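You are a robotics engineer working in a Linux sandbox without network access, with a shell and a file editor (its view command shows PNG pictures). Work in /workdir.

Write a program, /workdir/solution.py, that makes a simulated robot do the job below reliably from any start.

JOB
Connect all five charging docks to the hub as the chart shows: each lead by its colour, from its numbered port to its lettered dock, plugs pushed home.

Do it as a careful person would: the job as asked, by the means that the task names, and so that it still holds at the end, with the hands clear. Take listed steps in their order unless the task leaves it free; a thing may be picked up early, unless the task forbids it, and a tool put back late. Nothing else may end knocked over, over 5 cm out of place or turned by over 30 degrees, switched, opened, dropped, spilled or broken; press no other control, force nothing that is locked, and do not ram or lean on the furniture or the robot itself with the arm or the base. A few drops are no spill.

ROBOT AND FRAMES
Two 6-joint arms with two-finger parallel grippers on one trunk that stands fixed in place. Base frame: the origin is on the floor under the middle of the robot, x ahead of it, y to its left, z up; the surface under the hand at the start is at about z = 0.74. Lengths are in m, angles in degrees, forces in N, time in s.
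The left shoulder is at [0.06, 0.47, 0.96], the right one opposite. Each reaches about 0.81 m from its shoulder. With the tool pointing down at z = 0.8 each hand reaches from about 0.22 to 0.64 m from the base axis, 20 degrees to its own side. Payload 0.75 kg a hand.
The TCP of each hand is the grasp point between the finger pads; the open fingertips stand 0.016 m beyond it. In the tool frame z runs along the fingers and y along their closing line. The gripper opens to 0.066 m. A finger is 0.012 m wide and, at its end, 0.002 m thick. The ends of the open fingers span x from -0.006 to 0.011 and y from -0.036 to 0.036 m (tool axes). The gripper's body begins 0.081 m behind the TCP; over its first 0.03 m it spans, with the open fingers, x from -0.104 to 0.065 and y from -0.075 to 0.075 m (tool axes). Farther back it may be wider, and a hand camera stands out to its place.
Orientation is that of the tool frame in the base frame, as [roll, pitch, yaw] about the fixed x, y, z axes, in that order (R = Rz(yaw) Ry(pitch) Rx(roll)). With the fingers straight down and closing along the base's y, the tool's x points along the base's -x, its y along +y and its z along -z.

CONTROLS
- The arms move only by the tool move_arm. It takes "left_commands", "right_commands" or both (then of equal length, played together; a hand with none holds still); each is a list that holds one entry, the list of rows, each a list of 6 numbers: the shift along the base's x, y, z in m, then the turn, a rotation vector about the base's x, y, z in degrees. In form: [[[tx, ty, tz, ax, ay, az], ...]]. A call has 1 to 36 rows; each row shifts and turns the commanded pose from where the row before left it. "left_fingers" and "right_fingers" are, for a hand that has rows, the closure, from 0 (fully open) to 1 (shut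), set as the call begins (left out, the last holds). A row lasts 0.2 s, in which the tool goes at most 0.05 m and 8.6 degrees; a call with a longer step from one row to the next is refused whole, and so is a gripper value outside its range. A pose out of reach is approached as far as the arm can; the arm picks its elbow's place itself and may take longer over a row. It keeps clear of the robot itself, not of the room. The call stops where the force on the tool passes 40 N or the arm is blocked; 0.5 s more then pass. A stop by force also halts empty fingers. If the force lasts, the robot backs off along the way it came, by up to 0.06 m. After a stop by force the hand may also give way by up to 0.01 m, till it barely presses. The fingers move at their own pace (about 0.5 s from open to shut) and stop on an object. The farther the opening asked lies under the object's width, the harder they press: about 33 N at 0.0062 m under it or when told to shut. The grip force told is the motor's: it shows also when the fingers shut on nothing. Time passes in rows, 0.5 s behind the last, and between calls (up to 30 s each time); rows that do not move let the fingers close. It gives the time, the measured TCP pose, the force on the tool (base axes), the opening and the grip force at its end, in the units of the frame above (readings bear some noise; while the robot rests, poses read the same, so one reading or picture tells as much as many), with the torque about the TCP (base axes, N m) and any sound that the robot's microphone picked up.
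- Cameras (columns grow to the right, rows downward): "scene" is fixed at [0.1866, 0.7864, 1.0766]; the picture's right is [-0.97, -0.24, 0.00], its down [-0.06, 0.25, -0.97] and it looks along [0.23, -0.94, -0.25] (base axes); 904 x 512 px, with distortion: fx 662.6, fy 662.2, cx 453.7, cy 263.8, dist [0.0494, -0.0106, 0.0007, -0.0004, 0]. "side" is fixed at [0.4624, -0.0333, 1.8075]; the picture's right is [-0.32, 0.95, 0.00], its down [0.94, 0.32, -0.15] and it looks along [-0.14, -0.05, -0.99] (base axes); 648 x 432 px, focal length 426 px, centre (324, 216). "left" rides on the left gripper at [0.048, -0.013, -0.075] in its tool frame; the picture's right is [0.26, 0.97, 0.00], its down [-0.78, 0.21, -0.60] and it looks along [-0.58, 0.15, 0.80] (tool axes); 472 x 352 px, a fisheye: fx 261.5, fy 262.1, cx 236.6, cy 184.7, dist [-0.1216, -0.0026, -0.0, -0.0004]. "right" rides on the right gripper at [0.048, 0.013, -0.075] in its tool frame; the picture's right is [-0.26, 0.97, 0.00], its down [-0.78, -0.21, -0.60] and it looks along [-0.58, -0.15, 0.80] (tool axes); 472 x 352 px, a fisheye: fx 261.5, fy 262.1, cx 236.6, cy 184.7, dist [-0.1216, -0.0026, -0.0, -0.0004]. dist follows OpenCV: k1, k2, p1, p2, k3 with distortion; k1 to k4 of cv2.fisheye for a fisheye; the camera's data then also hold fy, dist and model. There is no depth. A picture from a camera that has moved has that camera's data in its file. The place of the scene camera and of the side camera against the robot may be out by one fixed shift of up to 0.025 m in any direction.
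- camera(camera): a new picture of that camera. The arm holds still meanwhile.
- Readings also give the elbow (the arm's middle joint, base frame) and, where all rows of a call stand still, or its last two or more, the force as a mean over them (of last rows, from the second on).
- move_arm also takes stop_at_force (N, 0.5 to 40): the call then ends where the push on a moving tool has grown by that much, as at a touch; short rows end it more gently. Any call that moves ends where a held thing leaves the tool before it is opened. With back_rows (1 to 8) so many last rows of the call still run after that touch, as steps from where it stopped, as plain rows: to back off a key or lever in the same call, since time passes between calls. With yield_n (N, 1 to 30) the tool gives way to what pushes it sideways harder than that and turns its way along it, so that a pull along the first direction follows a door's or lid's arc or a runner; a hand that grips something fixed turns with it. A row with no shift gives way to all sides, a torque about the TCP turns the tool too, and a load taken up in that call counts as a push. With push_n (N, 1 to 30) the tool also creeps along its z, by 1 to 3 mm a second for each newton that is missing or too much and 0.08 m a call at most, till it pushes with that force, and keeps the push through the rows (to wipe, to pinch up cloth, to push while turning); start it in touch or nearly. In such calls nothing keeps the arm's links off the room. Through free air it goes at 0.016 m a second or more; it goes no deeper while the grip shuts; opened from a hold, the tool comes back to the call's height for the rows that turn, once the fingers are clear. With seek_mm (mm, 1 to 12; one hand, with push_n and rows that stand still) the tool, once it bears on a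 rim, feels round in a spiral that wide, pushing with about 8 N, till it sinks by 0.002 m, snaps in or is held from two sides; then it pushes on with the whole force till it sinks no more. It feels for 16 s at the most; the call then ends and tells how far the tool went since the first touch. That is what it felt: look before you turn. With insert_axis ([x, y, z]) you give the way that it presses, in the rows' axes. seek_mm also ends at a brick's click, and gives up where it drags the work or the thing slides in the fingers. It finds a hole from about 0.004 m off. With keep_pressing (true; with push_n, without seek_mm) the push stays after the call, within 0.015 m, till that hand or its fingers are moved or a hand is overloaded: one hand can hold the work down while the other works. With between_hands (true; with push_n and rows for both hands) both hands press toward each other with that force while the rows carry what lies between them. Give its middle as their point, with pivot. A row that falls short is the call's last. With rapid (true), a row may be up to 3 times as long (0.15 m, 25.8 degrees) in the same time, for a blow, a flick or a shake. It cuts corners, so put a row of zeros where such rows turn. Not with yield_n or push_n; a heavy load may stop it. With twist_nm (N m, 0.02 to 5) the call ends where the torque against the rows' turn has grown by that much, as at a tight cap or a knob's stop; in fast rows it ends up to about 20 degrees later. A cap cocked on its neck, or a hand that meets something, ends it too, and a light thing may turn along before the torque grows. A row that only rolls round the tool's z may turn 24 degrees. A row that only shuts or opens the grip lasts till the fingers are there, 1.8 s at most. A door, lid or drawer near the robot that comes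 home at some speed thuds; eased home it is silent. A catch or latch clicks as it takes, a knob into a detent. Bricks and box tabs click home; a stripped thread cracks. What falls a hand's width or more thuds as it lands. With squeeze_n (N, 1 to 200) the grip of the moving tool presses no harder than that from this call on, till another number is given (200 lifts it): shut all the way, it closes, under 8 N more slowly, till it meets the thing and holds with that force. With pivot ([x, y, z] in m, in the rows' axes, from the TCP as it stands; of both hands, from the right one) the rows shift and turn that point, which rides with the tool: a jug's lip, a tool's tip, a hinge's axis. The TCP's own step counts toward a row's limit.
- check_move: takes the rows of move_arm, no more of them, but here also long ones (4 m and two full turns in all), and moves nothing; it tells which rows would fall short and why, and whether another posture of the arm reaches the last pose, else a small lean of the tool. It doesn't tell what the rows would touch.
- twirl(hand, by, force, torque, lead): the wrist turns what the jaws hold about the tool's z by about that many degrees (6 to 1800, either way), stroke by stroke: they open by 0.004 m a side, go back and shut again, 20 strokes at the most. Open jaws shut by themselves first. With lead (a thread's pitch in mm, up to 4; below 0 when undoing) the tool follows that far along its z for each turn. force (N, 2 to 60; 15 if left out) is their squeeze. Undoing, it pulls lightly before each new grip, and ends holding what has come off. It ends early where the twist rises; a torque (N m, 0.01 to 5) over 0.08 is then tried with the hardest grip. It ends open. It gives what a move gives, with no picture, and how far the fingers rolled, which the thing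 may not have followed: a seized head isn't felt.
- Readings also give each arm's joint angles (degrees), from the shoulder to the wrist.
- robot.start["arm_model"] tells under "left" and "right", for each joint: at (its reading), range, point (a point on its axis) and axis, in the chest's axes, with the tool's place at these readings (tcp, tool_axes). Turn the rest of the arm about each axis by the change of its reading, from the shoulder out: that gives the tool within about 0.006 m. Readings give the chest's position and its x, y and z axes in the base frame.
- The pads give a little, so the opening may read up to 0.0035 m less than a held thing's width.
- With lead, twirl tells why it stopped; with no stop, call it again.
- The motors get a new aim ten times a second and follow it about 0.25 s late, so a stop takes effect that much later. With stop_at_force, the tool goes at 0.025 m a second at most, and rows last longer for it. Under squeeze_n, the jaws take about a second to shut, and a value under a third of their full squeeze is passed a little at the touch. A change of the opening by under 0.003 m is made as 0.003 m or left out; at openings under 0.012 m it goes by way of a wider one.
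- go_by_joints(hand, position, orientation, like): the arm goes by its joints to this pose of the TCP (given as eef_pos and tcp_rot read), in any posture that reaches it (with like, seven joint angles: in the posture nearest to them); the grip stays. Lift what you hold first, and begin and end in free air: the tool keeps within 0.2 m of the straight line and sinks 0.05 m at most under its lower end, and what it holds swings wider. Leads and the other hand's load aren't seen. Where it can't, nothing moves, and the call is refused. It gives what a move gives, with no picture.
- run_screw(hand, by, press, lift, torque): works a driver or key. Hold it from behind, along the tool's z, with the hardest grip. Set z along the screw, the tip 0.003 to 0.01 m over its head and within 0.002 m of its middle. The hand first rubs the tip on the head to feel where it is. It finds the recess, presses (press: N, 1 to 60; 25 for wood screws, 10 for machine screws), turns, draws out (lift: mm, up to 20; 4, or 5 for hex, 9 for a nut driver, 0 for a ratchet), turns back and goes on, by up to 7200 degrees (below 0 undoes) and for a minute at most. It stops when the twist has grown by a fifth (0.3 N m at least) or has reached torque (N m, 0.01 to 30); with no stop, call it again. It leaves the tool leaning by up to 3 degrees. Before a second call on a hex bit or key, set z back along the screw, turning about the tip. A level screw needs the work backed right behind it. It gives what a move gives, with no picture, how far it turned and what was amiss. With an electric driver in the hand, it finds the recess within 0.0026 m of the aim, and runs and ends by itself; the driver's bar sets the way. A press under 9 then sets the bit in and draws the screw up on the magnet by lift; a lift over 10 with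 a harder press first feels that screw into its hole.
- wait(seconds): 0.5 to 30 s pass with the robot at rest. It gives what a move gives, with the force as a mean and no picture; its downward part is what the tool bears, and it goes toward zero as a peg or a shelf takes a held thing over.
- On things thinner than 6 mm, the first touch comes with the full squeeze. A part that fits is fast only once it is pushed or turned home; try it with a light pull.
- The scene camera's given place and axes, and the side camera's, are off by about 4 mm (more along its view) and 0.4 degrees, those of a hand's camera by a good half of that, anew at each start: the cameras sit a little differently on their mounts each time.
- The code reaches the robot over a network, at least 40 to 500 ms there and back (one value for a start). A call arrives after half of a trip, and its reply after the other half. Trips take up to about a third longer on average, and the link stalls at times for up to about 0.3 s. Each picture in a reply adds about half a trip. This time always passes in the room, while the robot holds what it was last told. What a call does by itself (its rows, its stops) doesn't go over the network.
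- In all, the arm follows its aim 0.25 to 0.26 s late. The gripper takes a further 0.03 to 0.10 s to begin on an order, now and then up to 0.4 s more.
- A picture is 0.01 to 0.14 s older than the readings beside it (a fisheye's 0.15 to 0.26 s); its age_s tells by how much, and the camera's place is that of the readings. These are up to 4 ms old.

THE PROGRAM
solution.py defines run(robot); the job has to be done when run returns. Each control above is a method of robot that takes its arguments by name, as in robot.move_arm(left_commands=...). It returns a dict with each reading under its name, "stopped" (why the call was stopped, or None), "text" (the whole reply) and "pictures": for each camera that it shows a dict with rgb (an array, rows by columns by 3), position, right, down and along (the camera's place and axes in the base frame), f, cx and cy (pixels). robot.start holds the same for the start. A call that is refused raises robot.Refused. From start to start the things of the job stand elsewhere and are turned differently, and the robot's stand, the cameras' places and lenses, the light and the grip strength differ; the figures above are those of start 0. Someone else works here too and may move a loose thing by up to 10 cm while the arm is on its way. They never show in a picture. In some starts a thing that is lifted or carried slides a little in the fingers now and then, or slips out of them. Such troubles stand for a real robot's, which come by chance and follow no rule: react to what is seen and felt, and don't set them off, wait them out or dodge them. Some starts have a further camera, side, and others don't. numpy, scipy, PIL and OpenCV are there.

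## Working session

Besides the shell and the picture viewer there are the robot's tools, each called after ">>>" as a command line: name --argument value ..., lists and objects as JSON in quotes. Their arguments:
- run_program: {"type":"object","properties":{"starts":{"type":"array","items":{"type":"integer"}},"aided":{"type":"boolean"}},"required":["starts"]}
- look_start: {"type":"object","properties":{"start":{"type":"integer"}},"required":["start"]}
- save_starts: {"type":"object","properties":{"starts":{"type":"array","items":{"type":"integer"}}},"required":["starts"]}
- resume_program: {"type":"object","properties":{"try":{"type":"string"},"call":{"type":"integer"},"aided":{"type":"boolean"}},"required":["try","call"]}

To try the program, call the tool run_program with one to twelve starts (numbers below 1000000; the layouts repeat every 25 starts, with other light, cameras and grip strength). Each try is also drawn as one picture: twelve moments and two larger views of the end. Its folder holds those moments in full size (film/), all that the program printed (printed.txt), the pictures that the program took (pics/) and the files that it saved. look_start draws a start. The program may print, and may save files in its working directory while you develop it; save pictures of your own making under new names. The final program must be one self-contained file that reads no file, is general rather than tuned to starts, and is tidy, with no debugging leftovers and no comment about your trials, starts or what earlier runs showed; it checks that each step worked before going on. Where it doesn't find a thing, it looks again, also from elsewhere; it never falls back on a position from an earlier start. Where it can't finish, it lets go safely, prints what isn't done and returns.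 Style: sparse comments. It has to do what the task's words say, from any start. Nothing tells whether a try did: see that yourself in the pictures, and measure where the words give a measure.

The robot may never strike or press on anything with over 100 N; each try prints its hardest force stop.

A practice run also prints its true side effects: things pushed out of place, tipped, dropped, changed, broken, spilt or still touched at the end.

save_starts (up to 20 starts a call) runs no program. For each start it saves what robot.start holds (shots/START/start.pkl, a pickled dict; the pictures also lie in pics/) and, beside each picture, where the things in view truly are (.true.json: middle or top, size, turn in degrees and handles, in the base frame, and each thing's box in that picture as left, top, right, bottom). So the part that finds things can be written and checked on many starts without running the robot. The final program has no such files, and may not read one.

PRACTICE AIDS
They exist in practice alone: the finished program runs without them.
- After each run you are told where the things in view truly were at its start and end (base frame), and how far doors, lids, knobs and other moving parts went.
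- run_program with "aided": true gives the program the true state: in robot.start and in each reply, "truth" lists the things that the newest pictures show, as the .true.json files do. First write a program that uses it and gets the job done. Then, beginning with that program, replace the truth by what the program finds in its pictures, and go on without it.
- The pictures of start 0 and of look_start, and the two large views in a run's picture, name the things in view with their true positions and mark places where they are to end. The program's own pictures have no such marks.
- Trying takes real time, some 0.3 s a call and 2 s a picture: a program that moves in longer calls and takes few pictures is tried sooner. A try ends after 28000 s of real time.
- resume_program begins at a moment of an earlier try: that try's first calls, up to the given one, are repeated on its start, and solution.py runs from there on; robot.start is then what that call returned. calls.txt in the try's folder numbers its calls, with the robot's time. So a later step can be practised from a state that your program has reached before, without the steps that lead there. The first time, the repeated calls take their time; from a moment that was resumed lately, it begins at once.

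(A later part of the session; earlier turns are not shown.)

>>> run_program --starts '[350,357,359,360,362,363,364,365,366,367,371,374]'

```text
start 350: the program ran to its end; ended at 736 s after 457 calls; force stops 0; side effects: none; picture: runs/046_start350/film.png
truly, at the start (base frame, m): red lead middle [0.288, 0.118, 0.742]; red flat plug middle [0.413, 0.122, 0.745], turned -109.0 degrees; red round plug middle [0.383, 0.037, 0.746], turned -109.0 degrees; blue lead middle [0.261, -0.404, 0.742]; blue flat plug middle [0.369, -0.341, 0.745], turned -81.0 degrees; blue round plug middle [0.384, -0.43, 0.746], turned -81.0 degrees; yellow lead middle [0.306, -0.061, 0.742]; yellow flat plug middle [0.43, -0.044, 0.745], turned -103.0 degrees; yellow round plug middle [0.409, -0.132, 0.746], turned -104.0 degrees; green lead middle [0.273, 0.232, 0.742]; green flat plug middle [0.386, 0.288, 0.745], turned -85.0 degrees; green round plug middle [0.394, 0.198, 0.746], turned -85.0 degrees; white lead middle [0.285, -0.197, 0.742]; white flat plug middle [0.41, -0.184, 0.745], turned -105.0 degrees; white round plug middle [0.387, -0.271, 0.746], turned -105.0 degrees; docked battery middle [0.572, 0.11, 0.805], turned -90.0 degrees
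truly, at the end (base frame, m): red lead middle [0.432, 0.09, 0.758]; red flat plug middle [0.51, -0.019, 0.774], turned -90.0 degrees; red round plug middle [0.511, 0.2, 0.774], turned -90.0 degrees; blue lead middle [0.427, 0.028, 0.766]; blue flat plug middle [0.51, -0.091, 0.774], turned -90.0 degrees; blue round plug middle [0.511, 0.11, 0.774], turned -90.0 degrees; yellow lead middle [0.41, -0.106, 0.753]; yellow flat plug middle [0.51, 0.017, 0.774], turned -90.0 degrees; yellow round plug middle [0.511, -0.225, 0.774], turned -90.0 degrees; green lead middle [0.413, -0.184, 0.758]; green flat plug middle [0.51, -0.055, 0.774], turned -90.0 degrees; green round plug middle [0.511, -0.315, 0.774], turned -90.0 degrees; white lead middle [0.418, -0.266, 0.756]; white flat plug middle [0.51, -0.127, 0.774], turned -90.0 degrees; white round plug middle [0.511, -0.405, 0.774], turned -90.0 degrees; docked battery middle [0.572, -0.405, 0.805], turned -90.0 degrees
the red lead's round plug has to be taken another way

start 357: the program ran to its end; ended at 664 s after 483 calls; force stops 0; side effects: none; picture: runs/046_start357/film.png
truly, at the start (base frame, m): red lead middle [0.334, 0.077, 0.743]; red flat plug middle [0.444, 0.137, 0.745], turned -83.0 degrees; red round plug middle [0.455, 0.048, 0.746], turned -85.0 degrees; blue lead middle [0.313, -0.343, 0.742]; blue flat plug middle [0.438, -0.339, 0.745], turned -109.0 degrees; blue round plug middle [0.408, -0.424, 0.746], turned -109.0 degrees; yellow lead middle [0.321, 0.04, 0.742]; yellow flat plug middle [0.434, 0.094, 0.745], turned -84.0 degrees; yellow round plug middle [0.442, 0.004, 0.746], turned -85.0 degrees; green lead middle [0.282, 0.227, 0.742]; green flat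 plug middle [0.402, 0.262, 0.745], turned -94.0 degrees; green round plug middle [0.395, 0.173, 0.746], turned -94.0 degrees; white lead middle [0.325, -0.124, 0.742]; white flat plug middle [0.437, -0.068, 0.745], turned -84.0 degrees; white round plug middle [0.446, -0.158, 0.746], turned -84.0 degrees; docked battery middle [0.572, -0.175, 0.805], turned -90.0 degrees
truly, at the end (base frame, m): red lead middle [0.431, 0.139, 0.758]; red flat plug middle [0.51, 0.031, 0.774], turned -90.0 degrees; red round plug middle [0.511, 0.25, 0.774], turned -90.0 degrees; blue lead middle [0.426, 0.078, 0.768]; blue flat plug middle [0.51, -0.041, 0.774], turned -90.0 degrees; blue round plug middle [0.511, 0.16, 0.774], turned -90.0 degrees; yellow lead middle [0.41, -0.054, 0.754]; yellow flat plug middle [0.51, 0.067, 0.774], turned -89.0 degrees; yellow round plug middle [0.511, -0.175, 0.774], turned -90.0 degrees; green lead middle [0.413, -0.134, 0.757]; green flat plug middle [0.511, -0.005, 0.774], turned -90.0 degrees; green round plug middle [0.511, -0.265, 0.774], turned -90.0 degrees; white lead middle [0.418, -0.216, 0.756]; white flat plug middle [0.51, -0.077, 0.774], turned -90.0 degrees; white round plug middle [0.511, -0.355, 0.774], turned -90.0 degrees; docked battery middle [0.572, -0.355, 0.805], turned -90.0 degrees

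start 359: the program ran to its end; ended at 725 s after 541 calls; force stops 0; side effects: none; picture: runs/046_start359/film.png
truly, at the start (base frame, m): red lead middle [0.34, -0.075, 0.742]; red flat plug middle [0.464, -0.064, 0.745], turned -106.0 degrees; red round plug middle [0.44, -0.15, 0.746], turned -108.0 degrees; blue lead middle [0.322, -0.508, 0.742]; blue flat plug middle [0.396, -0.407, 0.745], turned -57.0 degrees; blue round plug middle [0.445, -0.482, 0.746], turned -57.0 degrees; yellow lead middle [0.338, -0.136, 0.743]; yellow flat plug middle [0.458, -0.106, 0.745], turned -96.0 degrees; yellow round plug middle [0.449, -0.195, 0.746], turned -96.0 degrees; green lead middle [0.343, 0.053, 0.742]; green flat plug middle [0.422, 0.151, 0.745], turned -60.0 degrees; green round plug middle [0.467, 0.073, 0.746], turned -60.0 degrees; white lead middle [0.312, -0.276, 0.742]; white flat plug middle [0.432, -0.241, 0.745], turned -95.0 degrees; white round plug middle [0.424, -0.331, 0.746], turned -95.0 degrees; docked battery middle [0.572, 0.06, 0.805], turned -90.0 degrees
truly, at the end (base frame, m): red lead middle [0.434, 0.066, 0.766]; red flat plug middle [0.51, -0.069, 0.774], turned -90.0 degrees; red round plug middle [0.511, 0.15, 0.774], turned -90.0 degrees; blue lead middle [0.429, -0.016, 0.767]; blue flat plug middle [0.51, -0.141, 0.774], turned -90.0 degrees; blue round plug middle [0.511, 0.06, 0.774], turned -90.0 degrees; yellow lead middle [0.41, -0.155, 0.754]; yellow flat plug middle [0.51, -0.033, 0.774], turned -90.0 degrees; yellow round plug middle [0.511, -0.275, 0.774], turned -90.0 degrees; green lead middle [0.413, -0.234, 0.757]; green flat plug middle [0.51, -0.105, 0.774], turned -90.0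 degrees; green round plug middle [0.511, -0.365, 0.774], turned -90.0 degrees; white lead middle [0.418, -0.316, 0.756]; white flat plug middle [0.511, -0.177, 0.774], turned -90.0 degrees; white round plug middle [0.51, -0.455, 0.774], turned -90.0 degrees; docked battery middle [0.572, -0.365, 0.805], turned -90.0 degrees
the red lead's flat plug has to be taken another way
the red lead's round plug is not where it was
the blue lead's round plug has to be taken another way

start 360: the program ran to its end; ended at 648 s after 434 calls; force stops 0; side effects: none; picture: runs/046_start360/film.png
truly, at the start (base frame, m): red lead middle [0.271, 0.125, 0.743]; red flat plug middle [0.388, 0.166, 0.745], turned -92.0 degrees; red round plug middle [0.387, 0.075, 0.746], turned -93.0 degrees; blue lead middle [0.365, -0.344, 0.742]; blue flat plug middle [0.478, -0.289, 0.745], turned -85.0 degrees; blue round plug middle [0.486, -0.379, 0.746], turned -85.0 degrees; yellow lead middle [0.341, 0.047, 0.742]; yellow flat plug middle [0.453, 0.081, 0.745], turned -104.0 degrees; yellow round plug middle [0.46, -0.01, 0.746], turned -93.0 degrees; green lead middle [0.295, 0.255, 0.742]; green flat plug middle [0.368, 0.357, 0.745], turned -56.0 degrees; green round plug middle [0.418, 0.282, 0.746], turned -56.0 degrees; white lead middle [0.264, -0.168, 0.742]; white flat plug middle [0.368, -0.098, 0.745], turned -77.0 degrees; white round plug middle [0.388, -0.186, 0.746], turned -77.0 degrees; docked battery middle [0.572, 0.21, 0.805], turned -90.0 degrees
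truly, at the end (base frame, m): red lead middle [0.416, 0.191, 0.771]; red flat plug middle [0.511, 0.081, 0.774], turned -90.0 degrees; red round plug middle [0.511, 0.3, 0.774], turned -90.0 degrees; blue lead middle [0.424, 0.124, 0.769]; blue flat plug middle [0.511, 0.009, 0.774], turned -90.0 degrees; blue round plug middle [0.511, 0.21, 0.774], turned -90.0 degrees; yellow lead middle [0.41, -0.005, 0.754]; yellow flat plug middle [0.51, 0.117, 0.774], turned -90.0 degrees; yellow round plug middle [0.511, -0.125, 0.774], turned -90.0 degrees; green lead middle [0.413, -0.084, 0.757]; green flat plug middle [0.51, 0.045, 0.774], turned -90.0 degrees; green round plug middle [0.511, -0.215, 0.773], turned -90.0 degrees; white lead middle [0.418, -0.165, 0.756]; white flat plug middle [0.511, -0.027, 0.774], turned -90.0 degrees; white round plug middle [0.511, -0.305, 0.774], turned -90.0 degrees; docked battery middle [0.572, -0.305, 0.805], turned -90.0 degrees
the red lead's round plug does not show from close by
the blue lead's round plug does not show from close by

start 362: the program ran to its end; ended at 631 s after 459 calls; force stops 0; side effects: none; picture: runs/046_start362/film.png
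truly, at the start (base frame, m): red lead middle [0.257, 0.181, 0.743]; red flat plug middle [0.373, 0.227, 0.745], turned -92.0 degrees; red round plug middle [0.374, 0.121, 0.746], turned -98.0 degrees; blue lead middle [0.29, -0.29, 0.742]; blue flat plug middle [0.409, -0.25, 0.745], turned -92.0 degrees; blue round plug middle [0.405, -0.339, 0.746], turned -92.0 degrees; yellow lead middle [0.348, 0.11, 0.742]; yellow flat plug middle [0.435, 0.198, 0.745], turned -70.0 degrees; yellow round plug middle [0.474, 0.117, 0.746], turned -67.0 degrees; green lead middle [0.327, 0.439, 0.742]; green flat plug middle [0.452, 0.443, 0.745], turned -109.0 degrees; green round plug middle [0.423, 0.358, 0.746], turned -109.0 degrees; white lead middle [0.338, -0.048, 0.742]; white flat plug middle [0.463, -0.039, 0.745], turned -107.0 degrees; white round plug middle [0.437, -0.125, 0.746], turned -107.0 degrees; docked battery middle [0.572, 0.26, 0.805], turned -90.0 degrees
truly, at the end (base frame, m): red lead middle [0.437, 0.27, 0.765]; red flat plug middle [0.51, 0.131, 0.774], turned -90.0 degrees; red round plug middle [0.511, 0.35, 0.773], turned -90.0 degrees; blue lead middle [0.426, 0.18, 0.767]; blue flat plug middle [0.511, 0.059, 0.774], turned -90.0 degrees; blue round plug middle [0.511, 0.26, 0.774], turned -89.0 degrees; yellow lead middle [0.41, 0.045, 0.755]; yellow flat plug middle [0.51, 0.167, 0.774], turned -90.0 degrees; yellow round plug middle [0.511, -0.075, 0.774], turned -90.0 degrees; green lead middle [0.413, -0.034, 0.757]; green flat plug middle [0.511, 0.095, 0.774], turned -90.0 degrees; green round plug middle [0.511, -0.165, 0.774], turned -90.0 degrees; white lead middle [0.418, -0.116, 0.755]; white flat plug middle [0.511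, 0.023, 0.774], turned -90.0 degrees; white round plug middle [0.511, -0.255, 0.773], turned -90.0 degrees; docked battery middle [0.572, 0.35, 0.805], turned -90.0 degrees
the red lead's round plug is not where it was

start 363: the program ran to its end; ended at 990 s after 547 calls; force stops 0; side effects: none; picture: runs/046_start363/film.png
truly, at the start (base frame, m): red lead middle [0.311, 0.145, 0.743]; red flat plug middle [0.435, 0.126, 0.745], turned -120.0 degrees; red round plug middle [0.389, 0.049, 0.746], turned -120.0 degrees; blue lead middle [0.311, -0.441, 0.742]; blue flat plug middle [0.404, -0.357, 0.745], turned -69.0 degrees; blue round plug middle [0.437, -0.441, 0.746], turned -69.0 degrees; yellow lead middle [0.337, -0.12, 0.742]; yellow flat plug middle [0.428, -0.033, 0.745], turned -67.0 degrees; yellow round plug middle [0.463, -0.117, 0.746], turned -67.0 degrees; green lead middle [0.327, 0.198, 0.743]; green flat plug middle [0.417, 0.278, 0.745], turned -73.0 degrees; green round plug middle [0.457, 0.197, 0.746], turned -70.0 degrees; white lead middle [0.298, -0.268, 0.742]; white flat plug middle [0.376, -0.17, 0.745], turned -59.0 degrees; white round plug middle [0.422, -0.247, 0.746], turned -59.0 degrees; docked battery middle [0.572, -0.175, 0.805], turned -90.0 degrees
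truly, at the end (base frame, m): red lead middle [0.435, 0.162, 0.763]; red flat plug middle [0.51, 0.031, 0.774], turned -91.0 degrees; red round plug middle [0.511, 0.25, 0.773], turned -90.0 degrees; blue lead middle [0.426, 0.079, 0.768]; blue flat plug middle [0.51, -0.041, 0.774], turned -90.0 degrees; blue round plug middle [0.511, 0.16, 0.774], turned -90.0 degrees; yellow lead middle [0.41, -0.052, 0.753]; yellow flat plug middle [0.51, 0.067, 0.774], turned -90.0 degrees; yellow round plug middle [0.511, -0.175, 0.774], turned -90.0 degrees; green lead middle [0.413, -0.134, 0.756]; green flat plug middle [0.51, -0.005, 0.774], turned -90.0 degrees; green round plug middle [0.51, -0.265, 0.773], turned -90.0 degrees; white lead middle [0.418, -0.216, 0.755]; white flat plug middle [0.51, -0.077, 0.774], turned -90.0 degrees; white round plug middle [0.51, -0.355, 0.773], turned -90.0 degrees; docked battery middle [0.572, -0.355, 0.805], turned -90.0 degrees

start 364: the program ran to its end; ended at 666 s after 481 calls; force stops 0; side effects: none; picture: runs/046_start364/film.png
truly, at the start (base frame, m): red lead middle [0.266, 0.048, 0.742]; red flat plug middle [0.37, 0.124, 0.745], turned -71.0 degrees; red round plug middle [0.386, 0.037, 0.746], turned -77.0 degrees; blue lead middle [0.301, -0.284, 0.742]; blue flat plug middle [0.429, -0.304, 0.745], turned -124.0 degrees; blue round plug middle [0.378, -0.378, 0.746], turned -125.0 degrees; yellow lead middle [0.314, -0.057, 0.742]; yellow flat plug middle [0.436, -0.033, 0.745], turned -101.0 degrees; yellow round plug middle [0.421, -0.122, 0.746], turned -100.0 degrees; green lead middle [0.321, 0.2, 0.742]; green flat plug middle [0.4, 0.296, 0.745], turned -61.0 degrees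; green round plug middle [0.445, 0.218, 0.746], turned -61.0 degrees; white lead middle [0.271, -0.168, 0.742]; white flat plug middle [0.395, -0.179, 0.745], turned -116.0 degrees; white round plug middle [0.356, -0.26, 0.746], turned -116.0 degrees; docked battery middle [0.572, 0.16, 0.805], turned -90.0 degrees
truly, at the end (base frame, m): red lead middle [0.431, 0.14, 0.759]; red flat plug middle [0.51, 0.031, 0.774], turned -90.0 degrees; red round plug middle [0.511, 0.25, 0.774], turned -90.0 degrees; blue lead middle [0.425, 0.072, 0.768]; blue flat plug middle [0.51, -0.041, 0.773], turned -91.0 degrees; blue round plug middle [0.511, 0.16, 0.774], turned -90.0 degrees; yellow lead middle [0.41, -0.056, 0.754]; yellow flat plug middle [0.51, 0.067, 0.774], turned -90.0 degrees; yellow round plug middle [0.511, -0.175, 0.774], turned -90.0 degrees; green lead middle [0.413, -0.134, 0.757]; green flat plug middle [0.51, -0.005, 0.774], turned -90.0 degrees; green round plug middle [0.511, -0.265, 0.774], turned -90.0 degrees; white lead middle [0.418, -0.216, 0.755]; white flat plug middle [0.51, -0.077, 0.774], turned -90.0 degrees; white round plug middle [0.51, -0.355, 0.773], turned -90.0 degrees; docked battery middle [0.572, -0.355, 0.805], turned -90.0 degrees

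start 365: the program ran to its end; ended at 729 s after 503 calls; force stops 0; side effects: none; picture: runs/046_start365/film.png
truly, at the start (base frame, m): red lead middle [0.299, 0.109, 0.743]; red flat plug middle [0.41, 0.17, 0.745], turned -83.0 degrees; red round plug middle [0.419, 0.08, 0.746], turned -84.0 degrees; blue lead middle [0.325, -0.34, 0.742]; blue flat plug middle [0.447, -0.37, 0.745], turned -125.0 degrees; blue round plug middle [0.396, -0.444, 0.746], turned -125.0 degrees; yellow lead middle [0.318, -0.049, 0.744]; yellow flat plug middle [0.423, 0.018, 0.745], turned -78.0 degrees; yellow round plug middle [0.442, -0.071, 0.746], turned -79.0 degrees; green lead middle [0.368, 0.158, 0.742]; green flat plug middle [0.487, 0.199, 0.745], turned -92.0 degrees; green round plug middle [0.484, 0.109, 0.746], turned -92.0 degrees; white lead middle [0.306, -0.125, 0.742]; white flat plug middle [0.429, -0.147, 0.745], turned -119.0 degrees; white round plug middle [0.383, -0.224, 0.746], turned -121.0 degrees; docked battery middle [0.572, 0.16, 0.805], turned -90.0 degrees
truly, at the end (base frame, m): red lead middle [0.444, 0.144, 0.761]; red flat plug middle [0.511, 0.031, 0.774], turned -90.0 degrees; red round plug middle [0.511, 0.25, 0.774], turned -91.0 degrees; blue lead middle [0.428, 0.083, 0.768]; blue flat plug middle [0.51, -0.041, 0.774], turned -90.0 degrees; blue round plug middle [0.511, 0.16, 0.774], turned -90.0 degrees; yellow lead middle [0.41, -0.056, 0.754]; yellow flat plug middle [0.511, 0.067, 0.774], turned -90.0 degrees; yellow round plug middle [0.511, -0.175, 0.774], turned -90.0 degrees; green lead middle [0.413, -0.135, 0.757]; green flat plug middle [0.51, -0.005, 0.774], turned -90.0 degrees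; green round plug middle [0.511, -0.265, 0.774], turned -90.0 degrees; white lead middle [0.418, -0.216, 0.755]; white flat plug middle [0.51, -0.077, 0.774], turned -90.0 degrees; white round plug middle [0.511, -0.355, 0.773], turned -89.0 degrees; docked battery middle [0.572, -0.355, 0.805], turned -90.0 degrees

start 366: the program ran to its end; ended at 710 s after 509 calls; force stops 0; side effects: none; picture: runs/046_start366/film.png
truly, at the start (base frame, m): red lead middle [0.343, 0.031, 0.742]; red flat plug middle [0.462, 0.069, 0.745], turned -93.0 degrees; red round plug middle [0.457, -0.02, 0.746], turned -93.0 degrees; blue lead middle [0.31, -0.493, 0.742]; blue flat plug middle [0.404, -0.41, 0.745], turned -69.0 degrees; blue round plug middle [0.435, -0.494, 0.746], turned -69.0 degrees; yellow lead middle [0.319, -0.143, 0.742]; yellow flat plug middle [0.434, -0.093, 0.745], turned -88.0 degrees; yellow round plug middle [0.438, -0.183, 0.746], turned -88.0 degrees; green lead middle [0.373, 0.292, 0.742]; green flat plug middle [0.494, 0.327, 0.745], turned -95.0 degrees; green round plug middle [0.486, 0.237, 0.746], turned -95.0 degrees; white lead middle [0.271, -0.304, 0.742]; white flat plug middle [0.37, -0.227, 0.745], turned -73.0 degrees; white round plug middle [0.397, -0.313, 0.746], turned -73.0 degrees; docked battery middle [0.572, -0.225, 0.805], turned -90.0 degrees
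truly, at the end (base frame, m): red lead middle [0.447, 0.095, 0.762]; red flat plug middle [0.51, -0.019, 0.774], turned -90.0 degrees; red round plug middle [0.511, 0.2, 0.774], turned -92.0 degrees; blue lead middle [0.427, 0.03, 0.767]; blue flat plug middle [0.51, -0.091, 0.774], turned -90.0 degrees; blue round plug middle [0.511, 0.11, 0.774], turned -90.0 degrees; yellow lead middle [0.41, -0.106, 0.753]; yellow flat plug middle [0.51, 0.017, 0.774], turned -90.0 degrees; yellow round plug middle [0.511, -0.225, 0.773], turned -90.0 degrees; green lead middle [0.413, -0.183, 0.758]; green flat plug middle [0.51, -0.055, 0.774], turned -90.0 degrees; green round plug middle [0.511, -0.315, 0.774], turned -90.0 degrees; white lead middle [0.418, -0.266, 0.756]; white flat plug middle [0.51, -0.127, 0.774], turned -90.0 degrees; white round plug middle [0.511, -0.405, 0.774], turned -90.0 degrees; docked battery middle [0.572, -0.405, 0.805], turned -90.0 degrees
the red lead's round plug has to be taken another way

start 367: the program ran to its end; ended at 688 s after 480 calls; force stops 0; side effects: none; picture: runs/046_start367/film.png
truly, at the start (base frame, m): red lead middle [0.317, 0.138, 0.742]; red flat plug middle [0.44, 0.157, 0.745], turned -102.0 degrees; red round plug middle [0.421, 0.069, 0.746], turned -105.0 degrees; blue lead middle [0.261, -0.36, 0.742]; blue flat plug middle [0.385, -0.344, 0.745], turned -104.0 degrees; blue round plug middle [0.364, -0.432, 0.746], turned -104.0 degrees; yellow lead middle [0.358, 0.111, 0.743]; yellow flat plug middle [0.489, 0.111, 0.745], turned -105.0 degrees; yellow round plug middle [0.446, 0.029, 0.746], turned -110.0 degrees; green lead middle [0.291, 0.279, 0.742]; green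 flat plug middle [0.402, 0.338, 0.745], turned -83.0 degrees; green round plug middle [0.413, 0.249, 0.746], turned -83.0 degrees; white lead middle [0.338, -0.176, 0.742]; white flat plug middle [0.452, -0.124, 0.745], turned -87.0 degrees; white round plug middle [0.458, -0.214, 0.746], turned -87.0 degrees; docked battery middle [0.572, -0.175, 0.805], turned -90.0 degrees
truly, at the end (base frame, m): red lead middle [0.432, 0.14, 0.758]; red flat plug middle [0.51, 0.031, 0.774], turned -90.0 degrees; red round plug middle [0.511, 0.25, 0.774], turned -90.0 degrees; blue lead middle [0.427, 0.079, 0.767]; blue flat plug middle [0.51, -0.041, 0.774], turned -91.0 degrees; blue round plug middle [0.511, 0.16, 0.774], turned -89.0 degrees; yellow lead middle [0.41, -0.056, 0.754]; yellow flat plug middle [0.51, 0.067, 0.774], turned -90.0 degrees; yellow round plug middle [0.511, -0.175, 0.774], turned -90.0 degrees; green lead middle [0.413, -0.134, 0.757]; green flat plug middle [0.511, -0.005, 0.774], turned -90.0 degrees; green round plug middle [0.511, -0.265, 0.774], turned -90.0 degrees; white lead middle [0.418, -0.216, 0.755]; white flat plug middle [0.51, -0.077, 0.774], turned -90.0 degrees; white round plug middle [0.511, -0.355, 0.774], turned -90.0 degrees; docked battery middle [0.572, -0.355, 0.805], turned -90.0 degrees

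start 371: the program ran to its end; ended at 631 s after 467 calls; force stops 0; side effects: none; picture: runs/046_start371/film.png
truly, at the start (base frame, m): red lead middle [0.351, 0.084, 0.742]; red flat plug middle [0.465, 0.135, 0.745], turned -87.0 degrees; red round plug middle [0.471, 0.045, 0.746], turned -87.0 degrees; blue lead middle [0.314, -0.372, 0.742]; blue flat plug middle [0.422, -0.307, 0.745], turned -80.0 degrees; blue round plug middle [0.437, -0.396, 0.746], turned -80.0 degrees; yellow lead middle [0.323, -0.114, 0.742]; yellow flat plug middle [0.424, -0.04, 0.745], turned -75.0 degrees; yellow round plug middle [0.448, -0.126, 0.746], turned -75.0 degrees; green lead middle [0.379, 0.369, 0.742]; green flat plug middle [0.504, 0.356, 0.745], turned -117.0 degrees; green round plug middle [0.463, 0.275, 0.746], turned -117.0 degrees; white lead middle [0.344, -0.252, 0.742]; white flat plug middle [0.442, -0.173, 0.745], turned -72.0 degrees; white round plug middle [0.47, -0.259, 0.746], turned -72.0 degrees; docked battery middle [0.572, -0.265, 0.805], turned -90.0 degrees
truly, at the end (base frame, m): red lead middle [0.434, 0.142, 0.758]; red flat plug middle [0.51, 0.031, 0.774], turned -90.0 degrees; red round plug middle [0.511, 0.25, 0.774], turned -90.0 degrees; blue lead middle [0.428, 0.082, 0.767]; blue flat plug middle [0.51, -0.041, 0.774], turned -92.0 degrees; blue round plug middle [0.511, 0.16, 0.774], turned -90.0 degrees; yellow lead middle [0.41, -0.055, 0.753]; yellow flat plug middle [0.51, 0.067, 0.774], turned -89.0 degrees; yellow round plug middle [0.511, -0.175, 0.774], turned -90.0 degrees; green lead middle [0.413, -0.134, 0.758]; green flat plug middle [0.511, -0.005, 0.774], turned -90.0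 degrees; green round plug middle [0.511, -0.265, 0.774], turned -90.0 degrees; white lead middle [0.418, -0.216, 0.756]; white flat plug middle [0.51, -0.078, 0.774], turned -90.0 degrees; white round plug middle [0.511, -0.355, 0.774], turned -89.0 degrees; docked battery middle [0.572, -0.355, 0.805], turned -90.0 degrees

start 374: the program ran to its end; ended at 703 s after 507 calls; force stops 0; side effects: none; picture: runs/046_start374/film.png
truly, at the start (base frame, m): red lead middle [0.278, 0.112, 0.742]; red flat plug middle [0.402, 0.121, 0.745], turned -107.0 degrees; red round plug middle [0.377, 0.035, 0.746], turned -107.0 degrees; blue lead middle [0.336, -0.232, 0.743]; blue flat plug middle [0.462, -0.212, 0.745], turned -99.0 degrees; blue round plug middle [0.438, -0.299, 0.746], turned -96.0 degrees; yellow lead middle [0.321, -0.044, 0.742]; yellow flat plug middle [0.444, -0.027, 0.745], turned -103.0 degrees; yellow round plug middle [0.424, -0.115, 0.746], turned -103.0 degrees; green lead middle [0.331, 0.157, 0.744]; green flat plug middle [0.413, 0.227, 0.745], turned -54.0 degrees; green round plug middle [0.466, 0.154, 0.746], turned -54.0 degrees; white lead middle [0.296, -0.233, 0.743]; white flat plug middle [0.392, -0.155, 0.745], turned -77.0 degrees; white round plug middle [0.426, -0.253, 0.746], turned -80.0 degrees; docked battery middle [0.572, 0.16, 0.805], turned -90.0 degrees
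truly, at the end (base frame, m): red lead middle [0.436, 0.169, 0.765]; red flat plug middle [0.51, 0.031, 0.774], turned -90.0 degrees; red round plug middle [0.51, 0.25, 0.773], turned -90.0 degrees; blue lead middle [0.427, 0.08, 0.767]; blue flat plug middle [0.51, -0.041, 0.774], turned -90.0 degrees; blue round plug middle [0.511, 0.16, 0.774], turned -89.0 degrees; yellow lead middle [0.41, -0.055, 0.753]; yellow flat plug middle [0.51, 0.067, 0.774], turned -89.0 degrees; yellow round plug middle [0.511, -0.175, 0.773], turned -90.0 degrees; green lead middle [0.417, -0.122, 0.759]; green flat plug middle [0.51, -0.005, 0.774], turned -90.0 degrees; green round plug middle [0.51, -0.265, 0.773], turned -89.0 degrees; white lead middle [0.418, -0.217, 0.756]; white flat plug middle [0.51, -0.078, 0.774], turned -89.0 degrees; white round plug middle [0.511, -0.355, 0.774], turned -90.0 degrees; docked battery middle [0.572, -0.355, 0.805], turned -90.0 degrees
the red lead's round plug does not show from close by
```

```bash
cd /workdir; cmp solution.py final_b.py && echo "solution.py is the tested final build"; grep -c "open(\|pickle\|truth" solution.py; grep -il "slip\|not done\|come out\|stopped" runs/046_start*/printed.txt; grep -h . runs/046_start*/printed.txt | sed 's/the [a-z]* lead.s [a-z]* plug//' | sort | uniq -c
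```

```text
solution.py is the tested final build
0
      3  does not show from close by
      4  has to be taken another way
      2  is not where it was
```

View /workdir/runs/046_start374/film.png

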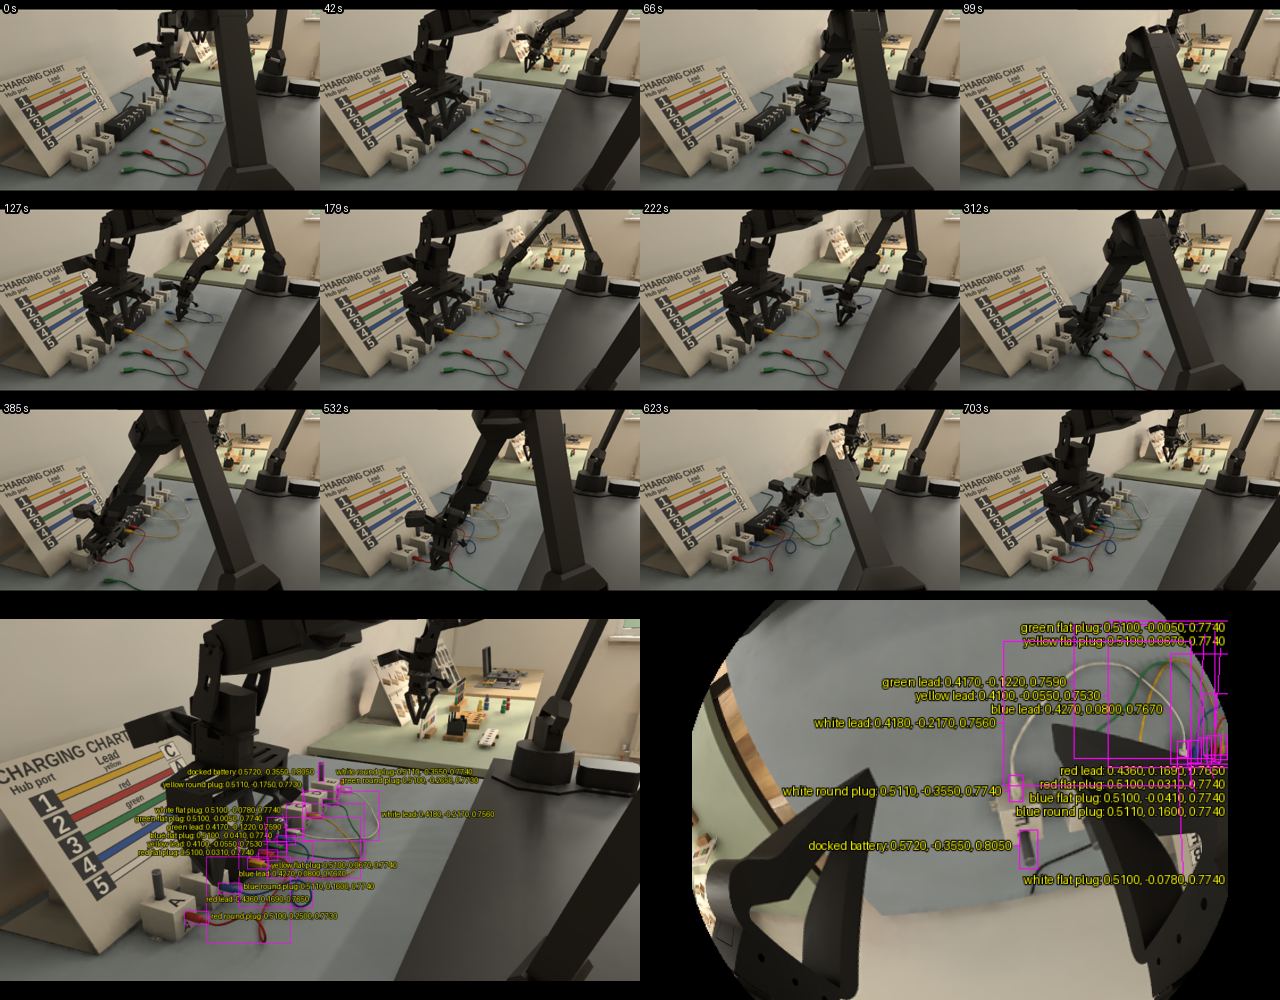

